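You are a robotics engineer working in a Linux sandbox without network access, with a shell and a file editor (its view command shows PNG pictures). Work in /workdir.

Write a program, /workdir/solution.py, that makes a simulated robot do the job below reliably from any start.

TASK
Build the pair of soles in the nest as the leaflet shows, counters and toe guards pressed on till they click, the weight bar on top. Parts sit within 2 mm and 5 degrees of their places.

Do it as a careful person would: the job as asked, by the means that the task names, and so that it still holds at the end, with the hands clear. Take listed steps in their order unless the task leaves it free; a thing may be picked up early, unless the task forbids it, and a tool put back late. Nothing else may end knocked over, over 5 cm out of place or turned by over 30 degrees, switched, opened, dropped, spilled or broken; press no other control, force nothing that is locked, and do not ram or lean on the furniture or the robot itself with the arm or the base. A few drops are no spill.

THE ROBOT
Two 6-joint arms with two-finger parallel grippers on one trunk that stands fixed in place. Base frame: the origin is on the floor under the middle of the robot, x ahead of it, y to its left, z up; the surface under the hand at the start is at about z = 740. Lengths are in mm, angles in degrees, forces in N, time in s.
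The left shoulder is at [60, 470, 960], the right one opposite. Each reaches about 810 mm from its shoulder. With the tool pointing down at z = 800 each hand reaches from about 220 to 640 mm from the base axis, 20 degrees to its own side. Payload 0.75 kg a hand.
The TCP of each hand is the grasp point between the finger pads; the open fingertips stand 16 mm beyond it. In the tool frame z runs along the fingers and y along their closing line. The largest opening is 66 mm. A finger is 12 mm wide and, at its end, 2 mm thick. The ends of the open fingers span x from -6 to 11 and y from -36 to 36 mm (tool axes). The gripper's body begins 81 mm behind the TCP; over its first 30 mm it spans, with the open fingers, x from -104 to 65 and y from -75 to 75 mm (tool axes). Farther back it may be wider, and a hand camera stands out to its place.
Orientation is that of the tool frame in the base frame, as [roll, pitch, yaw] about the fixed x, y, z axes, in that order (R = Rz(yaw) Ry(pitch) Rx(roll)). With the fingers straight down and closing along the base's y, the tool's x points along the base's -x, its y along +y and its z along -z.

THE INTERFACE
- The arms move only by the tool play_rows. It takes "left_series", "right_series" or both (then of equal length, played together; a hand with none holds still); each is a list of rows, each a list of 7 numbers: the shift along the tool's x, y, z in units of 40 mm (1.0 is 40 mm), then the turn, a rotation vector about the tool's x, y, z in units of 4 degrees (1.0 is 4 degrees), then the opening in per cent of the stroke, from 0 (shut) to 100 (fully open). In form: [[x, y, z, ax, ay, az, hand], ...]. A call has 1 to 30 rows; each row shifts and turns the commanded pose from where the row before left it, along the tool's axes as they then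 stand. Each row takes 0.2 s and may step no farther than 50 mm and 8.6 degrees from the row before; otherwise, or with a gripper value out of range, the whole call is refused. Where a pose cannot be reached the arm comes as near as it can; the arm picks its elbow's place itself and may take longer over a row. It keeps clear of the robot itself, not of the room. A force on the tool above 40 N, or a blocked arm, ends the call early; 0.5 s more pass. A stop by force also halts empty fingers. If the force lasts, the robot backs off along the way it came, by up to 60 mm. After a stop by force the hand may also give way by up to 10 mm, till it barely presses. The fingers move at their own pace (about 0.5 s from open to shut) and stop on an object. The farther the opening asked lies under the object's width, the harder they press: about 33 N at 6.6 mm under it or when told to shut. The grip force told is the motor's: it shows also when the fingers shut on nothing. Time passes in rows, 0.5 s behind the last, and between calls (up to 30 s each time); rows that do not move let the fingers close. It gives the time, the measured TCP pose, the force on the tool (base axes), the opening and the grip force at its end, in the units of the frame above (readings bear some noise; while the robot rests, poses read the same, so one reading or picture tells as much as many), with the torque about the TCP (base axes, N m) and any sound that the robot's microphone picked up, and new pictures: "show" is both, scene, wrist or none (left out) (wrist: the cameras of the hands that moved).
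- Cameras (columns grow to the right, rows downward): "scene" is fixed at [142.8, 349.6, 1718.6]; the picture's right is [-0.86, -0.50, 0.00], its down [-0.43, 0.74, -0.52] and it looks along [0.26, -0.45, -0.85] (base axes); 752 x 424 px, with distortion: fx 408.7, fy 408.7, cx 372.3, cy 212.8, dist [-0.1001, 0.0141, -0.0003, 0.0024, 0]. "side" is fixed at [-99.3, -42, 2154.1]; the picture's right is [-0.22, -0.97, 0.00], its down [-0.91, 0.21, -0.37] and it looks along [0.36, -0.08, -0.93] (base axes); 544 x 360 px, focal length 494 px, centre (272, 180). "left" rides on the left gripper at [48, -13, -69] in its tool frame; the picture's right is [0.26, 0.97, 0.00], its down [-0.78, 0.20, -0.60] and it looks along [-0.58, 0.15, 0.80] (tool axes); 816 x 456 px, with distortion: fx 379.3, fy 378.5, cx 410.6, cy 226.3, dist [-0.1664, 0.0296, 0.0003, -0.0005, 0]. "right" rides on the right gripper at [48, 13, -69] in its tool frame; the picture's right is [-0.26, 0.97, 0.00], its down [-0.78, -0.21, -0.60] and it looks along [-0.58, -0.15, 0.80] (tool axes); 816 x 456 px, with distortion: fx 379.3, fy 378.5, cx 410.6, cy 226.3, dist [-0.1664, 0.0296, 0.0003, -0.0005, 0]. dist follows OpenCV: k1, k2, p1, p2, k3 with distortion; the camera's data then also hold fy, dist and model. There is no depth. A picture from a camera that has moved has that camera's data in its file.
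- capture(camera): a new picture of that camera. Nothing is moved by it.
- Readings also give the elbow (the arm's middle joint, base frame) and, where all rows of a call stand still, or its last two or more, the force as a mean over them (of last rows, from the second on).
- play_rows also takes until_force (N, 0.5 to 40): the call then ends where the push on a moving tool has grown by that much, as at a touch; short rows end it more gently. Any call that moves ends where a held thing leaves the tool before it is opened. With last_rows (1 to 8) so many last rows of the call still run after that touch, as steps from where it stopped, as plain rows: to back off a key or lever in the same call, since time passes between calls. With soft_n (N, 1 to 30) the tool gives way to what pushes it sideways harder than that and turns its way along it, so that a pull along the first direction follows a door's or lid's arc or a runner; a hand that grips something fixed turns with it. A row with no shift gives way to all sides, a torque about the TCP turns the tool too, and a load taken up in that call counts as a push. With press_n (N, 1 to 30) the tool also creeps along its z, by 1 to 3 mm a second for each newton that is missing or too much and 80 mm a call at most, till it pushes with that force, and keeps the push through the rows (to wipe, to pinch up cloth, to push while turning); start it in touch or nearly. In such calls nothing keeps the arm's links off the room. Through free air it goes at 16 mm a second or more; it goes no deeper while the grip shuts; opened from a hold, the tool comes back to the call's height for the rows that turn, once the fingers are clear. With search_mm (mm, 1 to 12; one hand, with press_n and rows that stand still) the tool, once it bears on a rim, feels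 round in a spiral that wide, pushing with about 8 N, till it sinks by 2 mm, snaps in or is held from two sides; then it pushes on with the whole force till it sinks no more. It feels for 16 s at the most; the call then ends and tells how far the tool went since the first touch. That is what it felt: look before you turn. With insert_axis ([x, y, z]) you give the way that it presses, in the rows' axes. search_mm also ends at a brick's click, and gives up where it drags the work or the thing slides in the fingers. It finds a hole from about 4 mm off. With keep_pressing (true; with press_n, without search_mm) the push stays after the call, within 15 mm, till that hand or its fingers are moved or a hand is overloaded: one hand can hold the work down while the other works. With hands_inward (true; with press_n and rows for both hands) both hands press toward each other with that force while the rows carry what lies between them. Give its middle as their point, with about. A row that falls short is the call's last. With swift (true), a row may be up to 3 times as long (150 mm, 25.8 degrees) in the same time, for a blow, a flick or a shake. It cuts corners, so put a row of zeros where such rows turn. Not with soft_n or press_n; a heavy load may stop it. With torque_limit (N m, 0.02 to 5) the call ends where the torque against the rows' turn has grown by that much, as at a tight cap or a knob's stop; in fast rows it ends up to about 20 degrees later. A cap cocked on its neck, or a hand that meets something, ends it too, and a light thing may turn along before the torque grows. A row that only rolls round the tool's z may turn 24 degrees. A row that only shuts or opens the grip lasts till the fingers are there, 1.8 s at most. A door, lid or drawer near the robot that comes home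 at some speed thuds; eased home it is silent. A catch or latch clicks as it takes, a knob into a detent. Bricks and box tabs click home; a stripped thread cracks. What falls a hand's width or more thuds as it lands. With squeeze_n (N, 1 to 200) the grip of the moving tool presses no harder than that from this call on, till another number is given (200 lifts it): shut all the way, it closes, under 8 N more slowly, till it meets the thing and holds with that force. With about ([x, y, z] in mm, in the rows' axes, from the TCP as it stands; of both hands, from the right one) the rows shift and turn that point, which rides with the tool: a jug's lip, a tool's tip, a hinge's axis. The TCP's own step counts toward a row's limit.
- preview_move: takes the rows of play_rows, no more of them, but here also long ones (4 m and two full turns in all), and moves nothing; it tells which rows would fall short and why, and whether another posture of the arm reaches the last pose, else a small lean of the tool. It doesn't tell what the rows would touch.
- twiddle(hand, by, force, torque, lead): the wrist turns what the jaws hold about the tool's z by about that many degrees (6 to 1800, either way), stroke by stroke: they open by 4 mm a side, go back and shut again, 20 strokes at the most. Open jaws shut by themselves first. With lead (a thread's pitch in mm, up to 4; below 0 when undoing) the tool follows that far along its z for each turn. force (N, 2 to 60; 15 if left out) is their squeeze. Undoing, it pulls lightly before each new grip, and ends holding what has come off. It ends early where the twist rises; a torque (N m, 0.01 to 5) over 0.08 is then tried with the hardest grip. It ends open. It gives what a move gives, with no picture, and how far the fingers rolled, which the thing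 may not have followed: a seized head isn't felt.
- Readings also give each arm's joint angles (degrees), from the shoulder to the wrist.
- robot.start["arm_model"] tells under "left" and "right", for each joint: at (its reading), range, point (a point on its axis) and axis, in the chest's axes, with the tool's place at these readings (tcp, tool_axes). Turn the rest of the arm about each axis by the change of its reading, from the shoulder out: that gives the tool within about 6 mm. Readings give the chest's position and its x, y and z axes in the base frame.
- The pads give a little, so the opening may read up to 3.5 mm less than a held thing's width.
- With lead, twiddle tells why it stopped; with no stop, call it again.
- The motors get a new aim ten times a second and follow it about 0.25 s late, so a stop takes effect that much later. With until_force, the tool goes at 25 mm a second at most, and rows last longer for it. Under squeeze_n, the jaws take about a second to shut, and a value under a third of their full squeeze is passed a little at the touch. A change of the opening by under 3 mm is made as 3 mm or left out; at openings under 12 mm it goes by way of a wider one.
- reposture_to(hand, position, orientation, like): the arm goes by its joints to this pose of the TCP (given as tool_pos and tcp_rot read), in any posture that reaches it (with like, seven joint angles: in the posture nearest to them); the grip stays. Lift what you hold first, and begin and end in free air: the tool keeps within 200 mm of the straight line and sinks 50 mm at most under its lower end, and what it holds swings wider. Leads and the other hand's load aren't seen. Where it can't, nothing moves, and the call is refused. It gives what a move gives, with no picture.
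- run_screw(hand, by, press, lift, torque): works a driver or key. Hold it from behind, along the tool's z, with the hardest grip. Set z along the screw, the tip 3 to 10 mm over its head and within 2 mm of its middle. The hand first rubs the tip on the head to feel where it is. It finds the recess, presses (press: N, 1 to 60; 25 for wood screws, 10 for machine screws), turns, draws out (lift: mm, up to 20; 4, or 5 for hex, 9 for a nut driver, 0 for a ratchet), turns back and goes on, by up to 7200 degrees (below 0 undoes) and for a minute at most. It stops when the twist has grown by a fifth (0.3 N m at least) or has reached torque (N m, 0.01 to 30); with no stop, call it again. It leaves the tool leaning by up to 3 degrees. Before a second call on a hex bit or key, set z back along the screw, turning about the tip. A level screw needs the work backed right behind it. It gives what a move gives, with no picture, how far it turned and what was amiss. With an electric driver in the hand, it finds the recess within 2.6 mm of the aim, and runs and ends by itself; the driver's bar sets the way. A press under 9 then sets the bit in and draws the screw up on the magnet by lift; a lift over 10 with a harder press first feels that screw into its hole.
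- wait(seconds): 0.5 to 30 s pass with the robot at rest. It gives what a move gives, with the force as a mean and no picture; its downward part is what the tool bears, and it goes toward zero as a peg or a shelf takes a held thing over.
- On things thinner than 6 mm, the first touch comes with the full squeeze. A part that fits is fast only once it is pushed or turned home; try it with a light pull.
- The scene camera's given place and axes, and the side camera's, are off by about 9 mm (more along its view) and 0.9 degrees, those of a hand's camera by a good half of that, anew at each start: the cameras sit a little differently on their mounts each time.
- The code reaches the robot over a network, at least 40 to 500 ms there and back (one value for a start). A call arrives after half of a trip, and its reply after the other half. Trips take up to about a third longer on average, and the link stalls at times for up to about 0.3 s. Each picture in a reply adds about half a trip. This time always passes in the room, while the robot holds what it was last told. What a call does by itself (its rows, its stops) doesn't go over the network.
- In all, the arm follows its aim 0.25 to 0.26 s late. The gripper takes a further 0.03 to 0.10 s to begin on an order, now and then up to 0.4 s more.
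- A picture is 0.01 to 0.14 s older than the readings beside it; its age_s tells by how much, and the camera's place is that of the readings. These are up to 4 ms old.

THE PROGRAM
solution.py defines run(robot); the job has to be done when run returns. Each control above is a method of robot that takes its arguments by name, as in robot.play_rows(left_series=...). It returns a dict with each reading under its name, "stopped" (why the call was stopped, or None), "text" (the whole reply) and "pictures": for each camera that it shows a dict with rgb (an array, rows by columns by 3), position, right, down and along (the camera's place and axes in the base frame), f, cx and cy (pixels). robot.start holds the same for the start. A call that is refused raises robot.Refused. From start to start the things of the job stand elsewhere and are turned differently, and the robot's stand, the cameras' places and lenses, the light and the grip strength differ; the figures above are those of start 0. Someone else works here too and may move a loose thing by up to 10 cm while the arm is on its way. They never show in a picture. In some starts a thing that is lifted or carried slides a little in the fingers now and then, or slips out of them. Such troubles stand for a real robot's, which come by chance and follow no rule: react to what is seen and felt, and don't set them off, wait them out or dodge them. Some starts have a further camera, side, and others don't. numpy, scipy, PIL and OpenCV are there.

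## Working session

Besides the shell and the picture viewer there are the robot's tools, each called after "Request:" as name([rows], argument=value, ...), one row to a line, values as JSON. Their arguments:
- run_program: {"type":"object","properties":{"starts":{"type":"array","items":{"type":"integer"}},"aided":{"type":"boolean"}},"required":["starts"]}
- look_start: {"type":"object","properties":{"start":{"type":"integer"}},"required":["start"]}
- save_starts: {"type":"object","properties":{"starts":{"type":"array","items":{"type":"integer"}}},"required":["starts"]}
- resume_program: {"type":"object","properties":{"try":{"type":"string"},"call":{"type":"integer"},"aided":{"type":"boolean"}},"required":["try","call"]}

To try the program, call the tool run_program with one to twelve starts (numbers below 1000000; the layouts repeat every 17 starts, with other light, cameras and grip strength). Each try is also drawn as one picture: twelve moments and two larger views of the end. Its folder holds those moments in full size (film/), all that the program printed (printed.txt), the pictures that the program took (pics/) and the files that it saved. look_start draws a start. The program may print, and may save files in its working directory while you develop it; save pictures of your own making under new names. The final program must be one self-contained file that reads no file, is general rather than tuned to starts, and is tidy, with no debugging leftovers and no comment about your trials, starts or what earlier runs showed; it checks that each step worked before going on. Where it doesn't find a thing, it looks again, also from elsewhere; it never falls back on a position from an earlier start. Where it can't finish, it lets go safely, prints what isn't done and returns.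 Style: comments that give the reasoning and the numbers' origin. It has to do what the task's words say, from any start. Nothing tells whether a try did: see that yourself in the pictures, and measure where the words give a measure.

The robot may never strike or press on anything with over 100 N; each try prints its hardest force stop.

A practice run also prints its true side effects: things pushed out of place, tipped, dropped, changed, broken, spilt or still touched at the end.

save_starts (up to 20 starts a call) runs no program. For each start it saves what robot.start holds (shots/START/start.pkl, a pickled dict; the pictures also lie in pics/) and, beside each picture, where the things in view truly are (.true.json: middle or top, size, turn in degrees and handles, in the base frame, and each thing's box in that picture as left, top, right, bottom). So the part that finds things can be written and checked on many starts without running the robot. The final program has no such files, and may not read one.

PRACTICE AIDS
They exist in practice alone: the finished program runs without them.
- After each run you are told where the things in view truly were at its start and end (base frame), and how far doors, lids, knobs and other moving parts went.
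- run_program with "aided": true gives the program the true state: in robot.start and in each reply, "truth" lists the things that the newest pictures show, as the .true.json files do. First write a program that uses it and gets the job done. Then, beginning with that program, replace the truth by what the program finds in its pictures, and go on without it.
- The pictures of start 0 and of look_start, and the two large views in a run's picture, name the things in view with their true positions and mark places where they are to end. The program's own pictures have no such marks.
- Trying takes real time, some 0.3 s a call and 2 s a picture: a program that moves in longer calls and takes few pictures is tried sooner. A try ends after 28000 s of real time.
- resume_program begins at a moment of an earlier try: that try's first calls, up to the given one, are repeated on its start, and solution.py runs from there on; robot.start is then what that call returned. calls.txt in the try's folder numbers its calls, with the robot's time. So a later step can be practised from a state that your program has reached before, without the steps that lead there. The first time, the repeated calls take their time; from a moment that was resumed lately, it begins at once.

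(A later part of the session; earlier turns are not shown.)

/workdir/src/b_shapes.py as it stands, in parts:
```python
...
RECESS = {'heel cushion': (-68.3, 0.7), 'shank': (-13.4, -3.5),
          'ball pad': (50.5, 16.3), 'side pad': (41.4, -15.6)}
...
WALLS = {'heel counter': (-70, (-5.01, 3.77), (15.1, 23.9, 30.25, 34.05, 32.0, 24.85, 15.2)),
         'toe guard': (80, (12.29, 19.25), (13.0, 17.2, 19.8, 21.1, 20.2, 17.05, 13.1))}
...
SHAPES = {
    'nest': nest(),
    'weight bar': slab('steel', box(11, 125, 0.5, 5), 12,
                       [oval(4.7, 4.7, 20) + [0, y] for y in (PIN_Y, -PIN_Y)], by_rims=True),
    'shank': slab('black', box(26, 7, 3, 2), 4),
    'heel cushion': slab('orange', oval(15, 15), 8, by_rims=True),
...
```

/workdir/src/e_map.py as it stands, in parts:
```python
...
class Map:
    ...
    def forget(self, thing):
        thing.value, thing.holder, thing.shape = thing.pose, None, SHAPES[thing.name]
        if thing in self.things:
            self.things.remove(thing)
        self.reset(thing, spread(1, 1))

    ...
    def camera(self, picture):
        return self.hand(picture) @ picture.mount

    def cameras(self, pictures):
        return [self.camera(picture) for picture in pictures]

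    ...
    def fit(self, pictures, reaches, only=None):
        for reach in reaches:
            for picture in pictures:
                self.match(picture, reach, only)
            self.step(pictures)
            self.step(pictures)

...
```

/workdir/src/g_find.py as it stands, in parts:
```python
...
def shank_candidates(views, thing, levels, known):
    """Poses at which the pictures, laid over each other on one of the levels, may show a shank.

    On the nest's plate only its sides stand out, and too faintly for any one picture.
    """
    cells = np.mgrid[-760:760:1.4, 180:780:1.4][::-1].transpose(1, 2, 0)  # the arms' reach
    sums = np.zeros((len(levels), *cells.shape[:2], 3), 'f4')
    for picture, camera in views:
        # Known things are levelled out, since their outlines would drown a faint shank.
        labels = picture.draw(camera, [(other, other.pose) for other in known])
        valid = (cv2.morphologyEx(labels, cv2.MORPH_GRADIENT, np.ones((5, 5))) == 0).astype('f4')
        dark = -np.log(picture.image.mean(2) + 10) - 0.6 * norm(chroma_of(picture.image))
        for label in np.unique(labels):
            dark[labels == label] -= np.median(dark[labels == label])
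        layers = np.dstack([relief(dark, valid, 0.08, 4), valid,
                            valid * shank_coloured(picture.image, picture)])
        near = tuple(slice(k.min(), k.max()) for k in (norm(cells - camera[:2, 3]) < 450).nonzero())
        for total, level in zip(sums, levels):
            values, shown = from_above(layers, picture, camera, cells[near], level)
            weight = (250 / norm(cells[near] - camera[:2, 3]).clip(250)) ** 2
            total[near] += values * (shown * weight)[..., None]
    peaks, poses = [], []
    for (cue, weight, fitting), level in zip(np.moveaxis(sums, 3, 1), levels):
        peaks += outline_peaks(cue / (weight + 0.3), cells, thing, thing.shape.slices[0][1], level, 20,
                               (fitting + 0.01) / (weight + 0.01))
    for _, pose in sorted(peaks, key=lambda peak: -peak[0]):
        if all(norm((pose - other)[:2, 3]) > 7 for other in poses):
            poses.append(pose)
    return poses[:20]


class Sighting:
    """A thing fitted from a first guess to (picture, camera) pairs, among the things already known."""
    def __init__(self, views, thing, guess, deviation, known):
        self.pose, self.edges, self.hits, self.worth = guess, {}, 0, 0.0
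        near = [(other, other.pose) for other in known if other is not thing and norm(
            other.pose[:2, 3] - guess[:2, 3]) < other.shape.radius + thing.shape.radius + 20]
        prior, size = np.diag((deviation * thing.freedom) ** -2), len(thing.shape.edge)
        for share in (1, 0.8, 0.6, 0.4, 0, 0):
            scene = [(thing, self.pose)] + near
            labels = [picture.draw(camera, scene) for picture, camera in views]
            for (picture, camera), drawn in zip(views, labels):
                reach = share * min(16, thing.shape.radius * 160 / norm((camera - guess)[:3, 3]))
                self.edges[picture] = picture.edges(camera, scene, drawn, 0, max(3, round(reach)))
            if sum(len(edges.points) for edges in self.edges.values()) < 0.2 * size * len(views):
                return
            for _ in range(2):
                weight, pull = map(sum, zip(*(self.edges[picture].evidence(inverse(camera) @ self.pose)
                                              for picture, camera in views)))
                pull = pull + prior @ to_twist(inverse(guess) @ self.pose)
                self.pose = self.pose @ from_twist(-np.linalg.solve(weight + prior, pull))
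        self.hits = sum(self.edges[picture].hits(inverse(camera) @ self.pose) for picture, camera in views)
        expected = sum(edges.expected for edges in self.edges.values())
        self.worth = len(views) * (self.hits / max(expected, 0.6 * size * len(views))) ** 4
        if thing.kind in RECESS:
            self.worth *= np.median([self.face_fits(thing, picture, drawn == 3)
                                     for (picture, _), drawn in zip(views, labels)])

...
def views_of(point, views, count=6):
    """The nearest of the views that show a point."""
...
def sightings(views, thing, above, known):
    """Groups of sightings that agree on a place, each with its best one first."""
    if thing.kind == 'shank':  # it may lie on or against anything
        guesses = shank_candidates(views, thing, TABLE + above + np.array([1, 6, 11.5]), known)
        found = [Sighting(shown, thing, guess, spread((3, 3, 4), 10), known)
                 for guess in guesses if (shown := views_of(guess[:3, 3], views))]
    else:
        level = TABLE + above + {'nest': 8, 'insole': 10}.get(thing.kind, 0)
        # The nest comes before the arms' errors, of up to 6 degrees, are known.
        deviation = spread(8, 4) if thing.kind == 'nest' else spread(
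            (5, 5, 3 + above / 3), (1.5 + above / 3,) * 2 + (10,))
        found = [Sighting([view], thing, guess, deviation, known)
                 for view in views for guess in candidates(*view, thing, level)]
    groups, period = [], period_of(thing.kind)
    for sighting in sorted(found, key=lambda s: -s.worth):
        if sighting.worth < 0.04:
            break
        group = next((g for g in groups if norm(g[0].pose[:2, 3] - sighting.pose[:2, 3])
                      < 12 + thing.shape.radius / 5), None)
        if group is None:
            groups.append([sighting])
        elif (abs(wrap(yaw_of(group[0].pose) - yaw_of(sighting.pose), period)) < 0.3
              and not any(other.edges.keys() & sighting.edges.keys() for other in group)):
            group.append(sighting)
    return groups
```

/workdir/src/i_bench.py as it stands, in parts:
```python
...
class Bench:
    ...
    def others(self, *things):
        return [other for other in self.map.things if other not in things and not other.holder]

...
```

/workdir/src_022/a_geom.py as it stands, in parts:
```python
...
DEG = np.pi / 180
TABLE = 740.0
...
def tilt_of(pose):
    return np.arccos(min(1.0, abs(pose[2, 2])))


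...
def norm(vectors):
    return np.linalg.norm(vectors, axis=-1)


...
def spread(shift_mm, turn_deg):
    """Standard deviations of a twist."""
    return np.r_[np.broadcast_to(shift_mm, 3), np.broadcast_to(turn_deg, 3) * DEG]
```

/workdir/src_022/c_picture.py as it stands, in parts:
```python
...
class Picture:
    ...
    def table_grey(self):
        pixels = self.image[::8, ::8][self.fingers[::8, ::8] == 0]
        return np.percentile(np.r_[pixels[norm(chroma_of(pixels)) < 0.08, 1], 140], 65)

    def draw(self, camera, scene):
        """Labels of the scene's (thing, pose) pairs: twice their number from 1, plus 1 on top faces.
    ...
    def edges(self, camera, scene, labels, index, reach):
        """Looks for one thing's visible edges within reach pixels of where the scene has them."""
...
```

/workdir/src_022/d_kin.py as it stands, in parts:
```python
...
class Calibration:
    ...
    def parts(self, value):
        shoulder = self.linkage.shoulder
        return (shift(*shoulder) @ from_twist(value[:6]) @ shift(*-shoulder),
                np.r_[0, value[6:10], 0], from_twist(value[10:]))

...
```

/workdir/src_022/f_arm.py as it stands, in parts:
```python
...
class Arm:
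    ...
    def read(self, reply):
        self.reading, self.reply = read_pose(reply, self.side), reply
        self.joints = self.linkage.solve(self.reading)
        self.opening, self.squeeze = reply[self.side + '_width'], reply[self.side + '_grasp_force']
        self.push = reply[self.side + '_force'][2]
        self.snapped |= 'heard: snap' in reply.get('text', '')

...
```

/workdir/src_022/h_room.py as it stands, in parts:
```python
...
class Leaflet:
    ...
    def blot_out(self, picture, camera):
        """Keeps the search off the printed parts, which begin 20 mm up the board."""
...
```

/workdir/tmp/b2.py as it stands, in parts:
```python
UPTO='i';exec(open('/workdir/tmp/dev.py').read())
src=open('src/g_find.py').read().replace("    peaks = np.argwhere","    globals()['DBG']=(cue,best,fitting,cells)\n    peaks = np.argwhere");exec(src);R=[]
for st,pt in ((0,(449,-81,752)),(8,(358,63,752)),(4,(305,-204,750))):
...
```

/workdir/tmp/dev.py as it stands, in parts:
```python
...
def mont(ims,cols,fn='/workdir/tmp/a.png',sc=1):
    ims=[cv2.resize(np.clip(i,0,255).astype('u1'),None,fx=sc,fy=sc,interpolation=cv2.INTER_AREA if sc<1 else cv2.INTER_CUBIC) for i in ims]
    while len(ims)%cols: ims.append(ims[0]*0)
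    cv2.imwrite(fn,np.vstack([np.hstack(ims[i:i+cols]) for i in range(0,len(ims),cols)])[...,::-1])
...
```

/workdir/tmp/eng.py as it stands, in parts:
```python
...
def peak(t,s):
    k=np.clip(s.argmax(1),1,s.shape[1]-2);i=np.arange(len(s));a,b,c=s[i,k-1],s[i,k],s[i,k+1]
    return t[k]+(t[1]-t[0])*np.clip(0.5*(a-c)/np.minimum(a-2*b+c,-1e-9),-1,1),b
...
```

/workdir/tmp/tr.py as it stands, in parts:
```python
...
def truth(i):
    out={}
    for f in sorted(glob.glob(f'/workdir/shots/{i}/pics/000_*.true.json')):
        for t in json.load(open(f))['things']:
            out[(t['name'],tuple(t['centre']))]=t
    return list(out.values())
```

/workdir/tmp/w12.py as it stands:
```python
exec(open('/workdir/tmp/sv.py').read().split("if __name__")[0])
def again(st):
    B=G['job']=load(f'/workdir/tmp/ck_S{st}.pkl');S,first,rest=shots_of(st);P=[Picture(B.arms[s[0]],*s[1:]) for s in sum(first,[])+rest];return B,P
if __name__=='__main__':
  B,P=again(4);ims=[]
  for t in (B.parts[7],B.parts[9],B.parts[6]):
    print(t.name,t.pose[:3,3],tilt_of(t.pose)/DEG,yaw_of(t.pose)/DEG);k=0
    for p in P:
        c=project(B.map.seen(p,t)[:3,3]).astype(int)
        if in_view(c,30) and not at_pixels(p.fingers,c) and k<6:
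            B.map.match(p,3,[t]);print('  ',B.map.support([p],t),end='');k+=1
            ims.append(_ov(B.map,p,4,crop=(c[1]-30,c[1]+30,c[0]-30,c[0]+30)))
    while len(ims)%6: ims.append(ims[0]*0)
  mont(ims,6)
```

```bash
cd /workdir; cat > tmp/w16.py <<'E'
exec(open('/workdir/tmp/w12.py').read().split("\nif __name__=='__main__':\n  B")[0])
import os
def prep(st):
  f=f'/workdir/tmp/P{st}.pkl'
  B,P=again(st)
  for t in B.parts:
    t.shape=SHAPES[t.name]
    if t.kind in RECESS or t.kind in WALLS: B.map.forget(t)
  B.map.fit(P,(3,));[B.leaflet.blot_out(p,B.map.camera(p)) for p in P];return B,P,list(zip(P,B.map.cameras(P)))
op=outline_peaks;ims=[]
def outline_peaks(cue,cells,thing,contours,level,count,fitting=None):
    r=op(cue,cells,thing,contours,level,300,fitting);i,j=np.unravel_index(norm(cells-c[:2]).argmin(),cue.shape)
    a=cv2.resize(np.dstack([cue*200+128,cue*200+128,fitting*128+cue*100])[i-35:i+35,j-35:j+35],None,fx=3.5,fy=3.5,interpolation=cv2.INTER_NEAREST);row.append(a)
    print('   ',level,[(k,round(float(s),2),p[:2,3].round()) for k,(s,p) in enumerate(r) if norm(p[:2,3]-c[:2])<14][:2],'20th',r[min(20,len(r)-1)][0]);return r[:count]
if __name__=='__main__':
 for st,k in ((14,1),(0,0),(15,1),(8,0),(4,1),(3,1)):
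  B,P,V=prep(st);T=[t for t in truth(st) if t['name']=='shank'];T=sorted(T,key=lambda t:(-t['centre'][2],t['centre'][1]))[0];c=np.array(T['centre']);print(st,T);row=[]
  shank_candidates(V,B.parts[4],TABLE+np.array([1,6,11.5]),B.others());ims.append(np.vstack(row))
 mont(ims,6)
E
python tmp/w16.py
```

```text
14 {'name': 'shank', 'centre': [350.0, -302.0, 754.0], 'size': [14.0, 52.0, 4.0], 'yaw': 50.0, 'tilt': 0, 'foot_top_z': [752.0, 756.0], 'box': [254, 215, 260, 227]}
    741.0 [] 20th 0.30381233
    746.0 [(149, 0.11, array([ 351., -302.]))] 20th 0.29547784
    751.5 [(46, 0.17, array([ 347., -311.]))] 20th 0.20231552
0 {'name': 'shank', 'centre': [449.0, -81.0, 754.0], 'size': [14.0, 52.0, 4.0], 'yaw': -1.0, 'tilt': 0, 'foot_top_z': [752.0, 756.0], 'box': [242, 176, 259, 184]}
    741.0 [(67, 0.15, array([457., -89.])), (78, 0.13, array([443., -74.]))] 20th 0.28192014
    746.0 [(40, 0.2, array([454., -88.])), (57, 0.18, array([439., -74.]))] 20th 0.2295009
    751.5 [(6, 0.28, array([450., -88.])), (60, 0.13, array([439., -82.]))] 20th 0.21540247
15 {'name': 'shank', 'centre': [409.0, -191.0, 754.0], 'size': [14.0, 52.0, 4.0], 'yaw': 66.0, 'tilt': 0, 'foot_top_z': [752.0, 756.0], 'box': [301, 153, 309, 169]}
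    741.0 [] 20th 0.30184412
    746.0 [] 20th 0.20187426
    751.5 [(8, 0.23, array([ 410., -189.])), (70, 0.13, array([ 412., -179.]))] 20th 0.20673785
8 {'name': 'shank', 'centre': [358.0, 63.0, 754.0], 'size': [14.0, 52.0, 4.0], 'yaw': -173.0, 'tilt': 0, 'foot_top_z': [752.0, 756.0], 'box': [216, 199, 235, 211]}
    741.0 [(52, 0.15, array([361.,  56.])), (53, 0.13, array([359.,  70.]))] 20th 0.21825485
    746.0 [(26, 0.19, array([358.,  58.])), (67, 0.13, array([363.,  60.]))] 20th 0.223592
    751.5 [(19, 0.22, array([356.,  56.])), (66, 0.12, array([354.,  76.]))] 20th 0.21877952
4 {'name': 'shank', 'centre': [305.0, -204.0, 750.0], 'size': [14.0, 52.0, 4.0], 'yaw': -124.0, 'tilt': 22, 'foot_top_z': [739.0, 762.0], 'box': [259, 225, 281, 232]}
    741.0 [(24, 0.26, array([ 306., -201.])), (42, 0.16, array([ 295., -196.]))] 20th 0.3034373
    746.0 [(44, 0.16, array([ 305., -200.]))] 20th 0.30111802
    751.5 [(33, 0.17, array([ 305., -206.]))] 20th 0.21655007
3 {'name': 'shank', 'centre': [341.0, -262.0, 751.0], 'size': [14.0, 52.0, 4.0], 'yaw': -131.0, 'tilt': 6, 'foot_top_z': [747.0, 755.0], 'box': [327, 135, 335, 154]}
    741.0 [(26, 0.26, array([ 342., -262.]))] 20th 0.28132245
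    746.0 [(7, 0.24, array([ 341., -260.])), (36, 0.17, array([ 333., -255.]))] 20th 0.19200467
    751.5 [(5, 0.2, array([ 340., -260.]))] 20th 0.16355088
```

View /workdir/tmp/a.png

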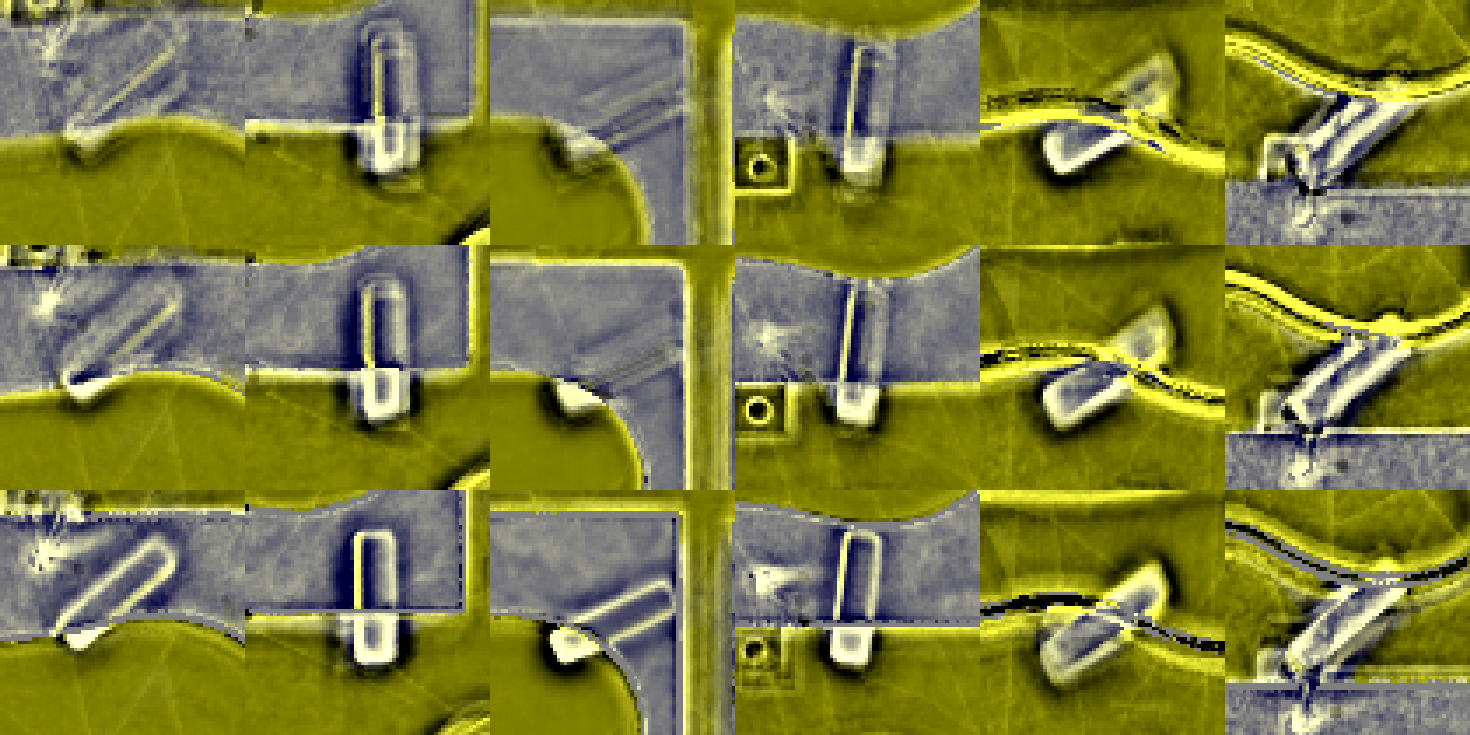

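```bash
cd /workdir; cat > tmp/ed.py <<'E'
def sub(f,a,b,n=1):
    s=open('/workdir/src/'+f).read();assert s.count(a)>=1,(f,a);assert n!=1 or s.count(a)==1,(f,a,s.count(a));open('/workdir/src/'+f,'w').write(s.replace(a,b))
E
python - <<'E'
exec(open('tmp/ed.py').read())
sub('g_find.py',"""        # Known things are levelled out, since their outlines would drown a faint shank.
        labels = picture.draw(camera, [(other, other.pose) for other in known])
        valid = (cv2.morphologyEx(labels, cv2.MORPH_GRADIENT, np.ones((5, 5))) == 0).astype('f4')
""","""        # The outlines of known things and of black cloth would drown a faint shank.
        labels = picture.draw(camera, [(other, other.pose) for other in known])
        black = (picture.image[..., 1] < 0.2 * picture.table_grey()).astype('u1')
        labels[cv2.morphologyEx(black, cv2.MORPH_OPEN, np.ones((9, 9))) > 0] = 1
        valid = (cv2.morphologyEx(labels, cv2.MORPH_GRADIENT, np.ones((5, 5))) == 0).astype('f4')
""")
sub('g_find.py',"""    peaks, poses = [], []
    for (cue, weight, fitting), level in zip(np.moveaxis(sums, 3, 1), levels):
        peaks += outline_peaks(cue / (weight + 0.3), cells, thing, thing.shape.slices[0][1], level, 20,
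                               (fitting + 0.01) / (weight + 0.01))
    for _, pose in sorted(peaks, key=lambda peak: -peak[0]):
        if all(norm((pose - other)[:2, 3]) > 7 for other in poses):
            poses.append(pose)
    return poses[:20]
""","""    return [pose for (cue, weight, fitting), level in zip(np.moveaxis(sums, 3, 1), levels)
            for _, pose in outline_peaks(cue / (weight + 0.3), cells, thing, thing.shape.slices[0][1],
                                         level, 60, (fitting + 0.01) / (weight + 0.01))]
""")
sub('g_find.py',"""        self.worth = len(views) * (self.hits / max(expected, 0.6 * size * len(views))) ** 4
""","""        share = self.hits / max(expected, 0.6 * size * len(views))
        self.worth = share ** 4
        if thing.kind == 'shank':  # any two parallel edges make up two thirds of its outline
            self.worth = (len(views) - 0.5) * np.clip((share - 0.67) / 0.23, 0, 1)
""")
sub('g_find.py',"spread((3, 3, 4), 10), known)","spread((3, 3, 4), 15), known)")
E
cat > tmp/w15.py <<'E'
exec(open('/workdir/tmp/w16.py').read().split("op=outline")[0])
for st in map(int,sys.argv[1:]):
  B,P,V=prep(st);T=[np.array(t['centre']) for t in truth(st) if t['name']=='shank'];t0=time.time();t=B.parts[4]
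  gs=shank_candidates(V,t,TABLE+np.array([1,6,11.5]),B.others());t1=time.time();out=[];F=[]
  for k,g in enumerate(gs):
    v=views_of(g[:3,3],V)
    if v: s=Sighting(v,t,g,spread((3,3,4),15),B.others());s.k=k;s.v=v;F.append(s)
  keep=[]
  for s in sorted(F,key=lambda s:(-s.worth,-s.hits)):
    d=min(norm(s.pose[:2,3]-c[:2]) for c in T)
    if (s.worth>.1 or d<12) and all(norm((s.pose-o.pose)[:2,3])>17 for o in keep):
        keep.append(s);out.append('%s#%d %s t%.0f %dv %d/%d w%.2f'%('TRUE' if d<12 else 'false',s.k,s.pose[:3,3].round(),tilt_of(s.pose)/DEG,len(s.v),s.hits,sum(e.expected for e in s.edges.values()),s.worth))
  print(st,'%.0f %.0fs'%(t1-t0,time.time()-t1),len(gs),'; '.join(out),flush=True)
E
(python tmp/w15.py 14 0 1 2 3 4 5 6 > tmp/o1.txt 2>&1 &); python tmp/w15.py 15 7 8 9 10 11 12 13 16 > tmp/o2.txt 2>&1; cat tmp/o1.txt tmp/o2.txt
```

```text
14 12 7s 180 TRUE#0 [433. 178. 740.] t2 6v 372/372 w5.50; TRUE#169 [ 345. -310.  752.] t7 6v 187/244 w1.72; false#54 [379. 581. 746.] t55 3v 119/156 w0.80; false#179 [ 442. -126.  752.] t42 6v 290/420 w0.49; false#122 [440. 729. 751.] t24 1v 54/70 w0.22; false#137 [268. 580. 747.] t48 4v 187/273 w0.11
0 11 3s 180 TRUE#106 [450. -87. 752.] t1 4v 175/176 w3.50; TRUE#120 [ 466. -523.  748.] t2 2v 106/140 w0.57; false#163 [ 748. -453.  717.] t82 1v 66/70 w0.50
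1 7 5s 180 TRUE#60 [ 508. -485.  742.] t5 5v 284/309 w4.50; false#33 [412. 684. 746.] t53 2v 126/139 w0.75; false#137 [375. 681. 750.] t53 2v 101/108 w0.75; TRUE#0 [678. 176. 740.] t2 1v 70/70 w0.50; false#133 [453. -59. 747.] t59 3v 127/183 w0.26
2 8 4s 180 TRUE#60 [ 587. -237.  740.] t1 6v 392/392 w5.50; TRUE#61 [314. 368. 740.] t0 4v 229/230 w3.50; false#56 [437. 684. 750.] t54 2v 110/123 w0.73; false#143 [315. 680. 759.] t59 1v 60/70 w0.41; false#166 [464. 688. 744.] t61 2v 110/138 w0.35; false#86 [283. 679. 759.] t41 2v 95/126 w0.27
3 12 3s 180 TRUE#0 [436. 158. 740.] t2 6v 397/397 w5.50; TRUE#93 [ 340. -260.  749.] t6 4v 182/219 w2.45; false#2 [271. 454. 734.] t47 2v 93/131 w0.13
4 11 5s 180 TRUE#60 [554. 460. 740.] t1 5v 335/335 w4.50; TRUE#23 [ 305. -202.  749.] t21 6v 312/400 w2.63; false#153 [ 660. -213.  738.] t57 4v 193/275 w0.32; false#36 [ 739. -210.  737.] t86 2v 91/122 w0.25
5 11 5s 180 TRUE#1 [562. 406. 740.] t2 6v 381/393 w5.50; TRUE#60 [ 548. -495.  740.] t0 5v 350/350 w4.50; false#71 [703. 624. 754.] t54 2v 99/126 w0.38; false#68 [639. 626. 752.] t55 2v 97/132 w0.21; false#124 [685. 625. 754.] t54 2v 94/126 w0.14
6 10 6s 180 TRUE#23 [418. -45. 751.] t7 6v 294/317 w5.50; TRUE#0 [514. 524. 740.] t1 5v 350/350 w4.50
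15 12 4s 180 TRUE#5 [443.  77. 748.] t19 6v 397/414 w5.50; TRUE#128 [ 409. -188.  752.] t3 6v 231/265 w4.82; false#100 [ 704. -298.  713.] t87 1v 59/70 w0.38; false#47 [244. 699. 745.] t52 2v 107/140 w0.31; false#106 [268. 697. 747.] t52 2v 103/140 w0.21
7 14 8s 180 TRUE#0 [490. 335. 740.] t1 6v 420/420 w5.50; TRUE#121 [ 295. -279.  744.] t1 6v 392/407 w5.50; false#32 [ 706. -273.  746.] t63 2v 79/112 w0.12
8 11 5s 180 TRUE#59 [356.  56. 750.] t6 6v 254/262 w5.50; TRUE#123 [ 430. -491.  740.] t2 5v 343/350 w4.50; false#87 [283. 732. 742.] t44 2v 134/139 w0.75; false#155 [ 732. -269.  717.] t78 1v 59/70 w0.38; false#85 [422. 734. 740.] t43 1v 58/70 w0.34; false#151 [ 714. -269.  718.] t82 1v 57/70 w0.31
9 15 7s 180 TRUE#1 [ 425. -364.  740.] t3 6v 386/404 w5.50; TRUE#0 [603. 209. 740.] t0 5v 310/310 w4.50; false#69 [243. 639. 743.] t53 3v 176/205 w2.05; false#76 [409. 639. 743.] t51 3v 140/182 w1.08; false#89 [615. 578. 744.] t52 3v 155/205 w0.84; false#41 [696. 578. 745.] t53 3v 156/207 w0.84; false#124 [282. 638. 744.] t47 4v 219/280 w0.78; false#158 [ 707. -376.  755.] t63 1v 62/70 w0.47; false#87 [ 654. -373.  751.] t63 1v 45/49 w0.47; false#35 [641. 578. 745.] t53 3v 150/209 w0.38; false#109 [ 728. -372.  746.] t61 1v 59/70 w0.38
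10 9 7s 180 TRUE#124 [ 466. -459.  740.] t2 6v 417/420 w5.50; TRUE#1 [620. 100. 740.] t1 4v 280/280 w3.50; false#53 [381. 640. 743.] t42 4v 213/265 w1.35; false#65 [270. 639. 745.] t47 4v 216/278 w1.17; false#23 [290. 639. 744.] t43 4v 181/235 w1.05; false#140 [410. 640. 743.] t46 3v 152/210 w0.58; false#75 [317. 642. 742.] t49 3v 111/149 w0.11
11 9 7s 180 TRUE#0 [ 443. -206.  739.] t1 6v 416/416 w5.50; TRUE#61 [639. 278. 739.] t3 4v 254/255 w3.50; false#176 [299. 733. 746.] t43 2v 103/113 w0.75; false#34 [ 635. -283.  746.] t63 3v 127/180 w0.39; false#89 [ 681. -284.  747.] t65 2v 107/139 w0.33; false#131 [777. 118. 752.] t35 1v 62/70 w0.32
12 10 7s 180 TRUE#61 [ 349. -110.  740.] t2 6v 392/408 w5.50; TRUE#60 [614. 310. 740.] t1 6v 386/386 w5.50; false#35 [ 730. -172.  747.] t59 2v 99/132 w0.26; false#157 [ 682. -175.  752.] t57 2v 90/126 w0.14
13 7 4s 176 TRUE#57 [522. 279. 740.] t2 6v 412/412 w5.50; TRUE#135 [ 578. -318.  740.] t2 5v 323/323 w4.50; false#158 [ 740. -222.  752.] t66 2v 82/93 w0.69; false#4 [335. 641. 737.] t43 2v 86/110 w0.36; false#95 [ 712. -223.  754.] t67 2v 82/109 w0.27
16 6 6s 180 TRUE#1 [459. 180. 740.] t1 6v 389/389 w5.50; TRUE#120 [ 649. -258.  740.] t1 5v 307/335 w4.50; false#153 [500.  26. 752.] t51 6v 265/387 w0.35; false#28 [ 756. -192.  746.] t64 2v 95/127 w0.25
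```

```bash
cd /workdir && wc -l src/*.py && cat build.py && cat src/a_geom.py src/b_shapes.py
```

```text
    83 src/a_geom.py
   153 src/b_shapes.py
   285 src/c_picture.py
    95 src/d_kin.py
   158 src/e_map.py
   264 src/f_arm.py
   176 src/g_find.py
    91 src/h_room.py
   268 src/i_bench.py
   167 src/j_grasp.py
   326 src/k_job.py
  2066 total
import sys,glob,re
s='\n'.join(open(f).read() for f in sorted(glob.glob('/workdir/src/[a-z]_*.py')))
if len(sys.argv)>1: s=s.replace('def run(robot)','def real_run(robot)')+open('/workdir/tmp/logger.py').read()+open(sys.argv[1]).read()
else: s=re.sub(r'(?m)^ *(note|checkpoint)\(.*\)\n','',s)
open('/workdir/solution.py','w').write(s)
compile(s,'solution.py','exec')
import itertools

import cv2
import numpy as np
from scipy.interpolate import CubicSpline
from scipy.spatial import cKDTree

# ---------------------------------------------------------------- geometry
# Poses are 4x4 matrices in mm. A twist is (shift, rotation vector in radians).

DEG = np.pi / 180
TABLE = 740.0
SIDES = {'left': 1, 'right': -1}  # sign of y on that side


def frame(turn=np.eye(3), at=(0, 0, 0)):
    pose = np.eye(4)
    pose[:3, :3], pose[:3, 3] = turn, at
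    return pose


def rotation(vector):
    return cv2.Rodrigues(np.array(vector, float))[0]


def shift(x=0.0, y=0.0, z=0.0):
    return frame(at=(x, y, z))


def flat(x, y, z, yaw=0.0):
    return frame(rotation([0, 0, yaw]), (x, y, z))


def from_twist(twist):
    return frame(rotation(twist[3:]), twist[:3])


def to_twist(pose):
    turn = pose[:3, :3]
    sine = (turn - turn.T)[[2, 0, 1], [1, 2, 0]] / 2
    if np.trace(turn) > 2.9999:  # Rodrigues rounds tiny angles to zero
        return np.r_[pose[:3, 3], sine]
    return np.r_[pose[:3, 3], cv2.Rodrigues(turn.copy())[0].ravel()]


def inverse(pose):
    return frame(pose[:3, :3].T, -pose[:3, :3].T @ pose[:3, 3])


def apply(pose, points):
    return np.asarray(points, float) @ pose[:3, :3].T + pose[:3, 3]


def adjoint(pose):
    """Carries a twist from the pose's own axes into its parent's."""
    turn = pose[:3, :3]
    return np.block([[turn, np.cross(pose[:3, 3], turn.T).T], [np.zeros((3, 3)), turn]])


def yaw_of(pose):
    return np.arctan2(pose[1, 0], pose[0, 0])


def tilt_of(pose):
    return np.arccos(min(1.0, abs(pose[2, 2])))


def wrap(angle, period=2 * np.pi):
    return (angle + period / 2) % period - period / 2


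def norm(vectors):
    return np.linalg.norm(vectors, axis=-1)


def lift(points, z):
    return np.c_[points, np.broadcast_to(z, len(points))]


def spread(shift_mm, turn_deg):
    """Standard deviations of a twist."""
    return np.r_[np.broadcast_to(shift_mm, 3), np.broadcast_to(turn_deg, 3) * DEG]


# ---------------------------------------------------------------- shapes
# All sizes are measured on the parts from hand-camera pictures. A part's frame has its origin
# in the underside, x toward the toe. Soles are given for the right foot; the left is mirrored.

LAST = np.array([  # outline of the midsole, anticlockwise from the heel
    (-95.6, 1.1), (-93.0, -12.5), (-82.2, -21.2), (-68.5, -24.1), (-54.4, -24.4),
    (-40.3, -24.3), (-26.3, -24.2), (-12.2, -24.9), (1.8, -26.4), (15.7, -28.7), (29.4, -32.0),
    (43.3, -34.2), (57.3, -33.4), (70.8, -29.3), (82.7, -22.0), (91.4, -11.0), (95.5, 2.4),
    (92.5, 15.9), (82.3, 25.4), (69.4, 31.0), (55.6, 33.7), (41.6, 33.8), (27.9, 30.8),
    (14.7, 25.7), (1.8, 20.2), (-12.0, 17.6), (-26.1, 17.7), (-39.9, 20.3), (-53.6, 23.7),
    (-67.6, 25.0), (-81.4, 22.8), (-92.6, 14.6)])
LAST_SPLINE = CubicSpline(np.arange(33), np.vstack([LAST, LAST[:1]]), bc_type='periodic')
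POCKET_Y, PIN_Y, PIN_HEIGHT = 50.4, 112.0, 47.5
POCKET_FLOOR, POCKET_DEPTH, OUTSOLE_FLOOR = TABLE + 8.2, 3.6, 4.0
RECESS = {'heel cushion': (-68.3, 0.7), 'shank': (-13.4, -3.5),
          'ball pad': (50.5, 16.3), 'side pad': (41.4, -15.6)}
# Walls: x of their origin on the sole, their ends along the spline, their heights end to end.
WALLS = {'heel counter': (-70, (-5.01, 3.77), (15.1, 23.9, 30.25, 34.05, 32.0, 24.85, 15.2)),
         'toe guard': (80, (12.29, 19.25), (13.0, 17.2, 19.8, 21.1, 20.2, 17.05, 13.1))}


def period_of(kind):
    """The turn after which a thing looks the same; next to none for a round one."""
    return {'heel cushion': 1e-9, 'side pad': 1e-9, 'ball pad': np.pi, 'shank': np.pi,
            'weight bar': np.pi}.get(kind, 2 * np.pi)


def last(offset, foot='right', at=np.arange(128) / 4):
    """The midsole's outline grown by offset, at the given places along the spline."""
    along = LAST_SPLINE(at, 1)
    outward = along[:, ::-1] * [1, -1] / norm(along)[:, None]
    return (LAST_SPLINE(at) + outward * np.reshape(offset, (-1, 1))) * [1, -SIDES[foot]]


def oval(a, b, count=40):
    angle = np.linspace(0, 2 * np.pi, count, endpoint=False)
    return np.c_[a * np.cos(angle), b * np.sin(angle)]


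def box(a, b, corner, step):
    """A rectangle of half sizes a, b with round corners and a point about every step mm."""
    centres = np.array([(1, 1), (-1, 1), (-1, -1), (1, -1), (1, 1)]) * [a - corner, b - corner]
    points = []
    for k in range(4):
        angle = (k + np.arange(4) / 3) * np.pi / 2
        arc = corner * np.c_[np.cos(angle), np.sin(angle)]
        count = int(norm(centres[k + 1] - centres[k]) / step) + 2
        points += [centres[k] + arc, np.linspace(*centres[k:k + 2], count)[1:-1] + arc[-1]]
    return np.vstack(points)


class Shape:
    """What is needed to draw a thing, to find its edges and to keep the hand off it.

    slices: level cuts (height, contours, whether it is the top face).
    ribs: rows of cross-sections; the outermost point of each lies on the silhouette.
    rims: the edges of the top face.
    """

    def __init__(self, look, slices, ribs, rims=()):
        self.look, self.slices, self.ribs, self.rims = look, slices, ribs, rims
        self.cloud = np.vstack([lift(c, z) for z, contours, _ in slices for c in contours])
        self.height = self.cloud[:, 2].max()
        self.radius = norm(self.cloud[:, :2]).max()
        self.outline = lift(slices[0][1][0], 0)
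        self.by_rims = len(rims) > 0
        rows = [rim[:, None] for rim in rims] or ribs
        most = max(row.shape[1] for row in rows)
        rows = [row[:, np.arange(most) % row.shape[1]] for row in rows]
        self.edge = np.concatenate(rows)
        along = np.concatenate([np.gradient(row, axis=0, edge_order=2) for row in rows])
        self.along = along / norm(along)[..., None]

    def squashed(self, hand, share):
        """The shape of a soft part that a hand presses to this share of its width.

        The fingers hide much of a small part's rim, so that one is known by its silhouette.
        """
        def press(points):
            across = hand[:points.shape[-1], 1]
            return points - ((points - hand[:len(across), 3]) @ across)[..., None] * across * (1 - share)

        return Shape(self.look, [(z, [press(c) for c in contours], top)
                                 for z, contours, top in self.slices],
                     [press(rib) for rib in self.ribs],
                     [press(rim) for rim in self.rims if self.radius > 30])


def slab(look, outline, height, holes=(), floor=-1.0, by_rims=False):
    """An upright prism with holes that reach down to floor, or right through."""
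    levels = np.linspace(0, height, int(height / 1.6) + 2)
    slices = [(z, [outline, *(holes if z > floor else ())], z == height) for z in levels]
    ribs = [np.stack([lift(c, 0), lift(c, height)], 1) for c in slices[0][1]]
    return Shape(look, slices, ribs, [lift(c, height) for c in (outline, *holes) if by_rims])


def midsole(foot):
    cuts = {'heel cushion': oval(15.6, 15.6), 'shank': box(26.7, 7.75, 3.5, 3),
            'ball pad': oval(18.6, 11.15), 'side pad': oval(11.15, 11.15)}
    holes = [(cuts[kind] + RECESS[kind]) * [1, -SIDES[foot]] for kind in cuts]
    return slab('white', last(0, foot), 14, holes, 6, by_rims=True)


def wall_point(kind, foot, along, across, z):
    """Points of a wall, from 0 to 1 along it and across it; z is a function of its height there."""
    origin, ends, heights = WALLS[kind]
    height = CubicSpline(np.linspace(0, 1, len(heights)), heights)(along)
    return lift(last(1.2 + 3.4 * across, foot, np.interp(along, (0, 1), ends)) - [origin, 0],
                z(height))


def wall(kind, foot):
    """A heel counter or toe guard: 3.4 mm thick, round on top, 1.2 mm clear of the midsole.

    The inner face mirrors the table, so its lower edge can't be seen and is left out.
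    """
    along = np.linspace(0, 1, 41)
    section = [(0, 1), (0.22, 0.25), (0.5, 0), (0.78, 0.25), (1, 1), (1, np.inf)]
    ribs = [np.stack([wall_point(kind, foot, along, across, lambda h: np.maximum(h - down, 0))
                      for across, down in section], 1)]
    ribs += [np.stack([wall_point(kind, foot, np.full(6, end), across,
                                  lambda h: np.linspace(1.5, h[0] - 2, 6)) for across in (0, 1)], 1)
             for end in (0, 1)]
    inner, top, outer = ribs[0][:, 0, :2], ribs[0][:, 2, 2], ribs[0][:, 4, :2]
    slices = [(z, [np.vstack([inner[top >= z], outer[top >= z][::-1]])], False)
              for z in np.linspace(0, top.max() - 0.4, int(top.max() / 1.2))]
    return Shape('blue', slices, ribs)


def nest():
    pockets = [last(5.7, foot) + [0, POCKET_Y * y] for foot, y in SIDES.items()]
    plate = slab('plate', box(115, 129, 0.5, 8), POCKET_DEPTH, pockets)
    pins = [(z, [oval(3.5, 3.5, 10) + [0, y]], False)
            for y in (PIN_Y, -PIN_Y) for z in np.linspace(POCKET_DEPTH + 2, PIN_HEIGHT, 15)]
    return Shape('plate', plate.slices + pins, plate.ribs)


SHAPES = {
    'nest': nest(),
    'weight bar': slab('steel', box(11, 125, 0.5, 5), 12,
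                       [oval(4.7, 4.7, 20) + [0, y] for y in (PIN_Y, -PIN_Y)], by_rims=True),
    'shank': slab('black', box(26, 7, 3, 2), 4),
    'heel cushion': slab('orange', oval(15, 15), 8, by_rims=True),
    'ball pad': slab('red', oval(18, 10.5), 8, by_rims=True),
    'side pad': slab('yellow', oval(10.5, 10.5), 8, by_rims=True),
}
for _foot in SIDES:
    SHAPES[_foot + ' outsole'] = slab('tan', last(4.6, _foot), 10, [last(0.7, _foot)],
                                      OUTSOLE_FLOOR, by_rims=True)
    SHAPES[_foot + ' midsole'] = midsole(_foot)
    SHAPES[_foot + ' insole'] = slab('teal', last(-0.35, _foot), 4, by_rims=True)
    SHAPES.update({f'{_foot} {kind}': wall(kind, _foot) for kind in WALLS})
```

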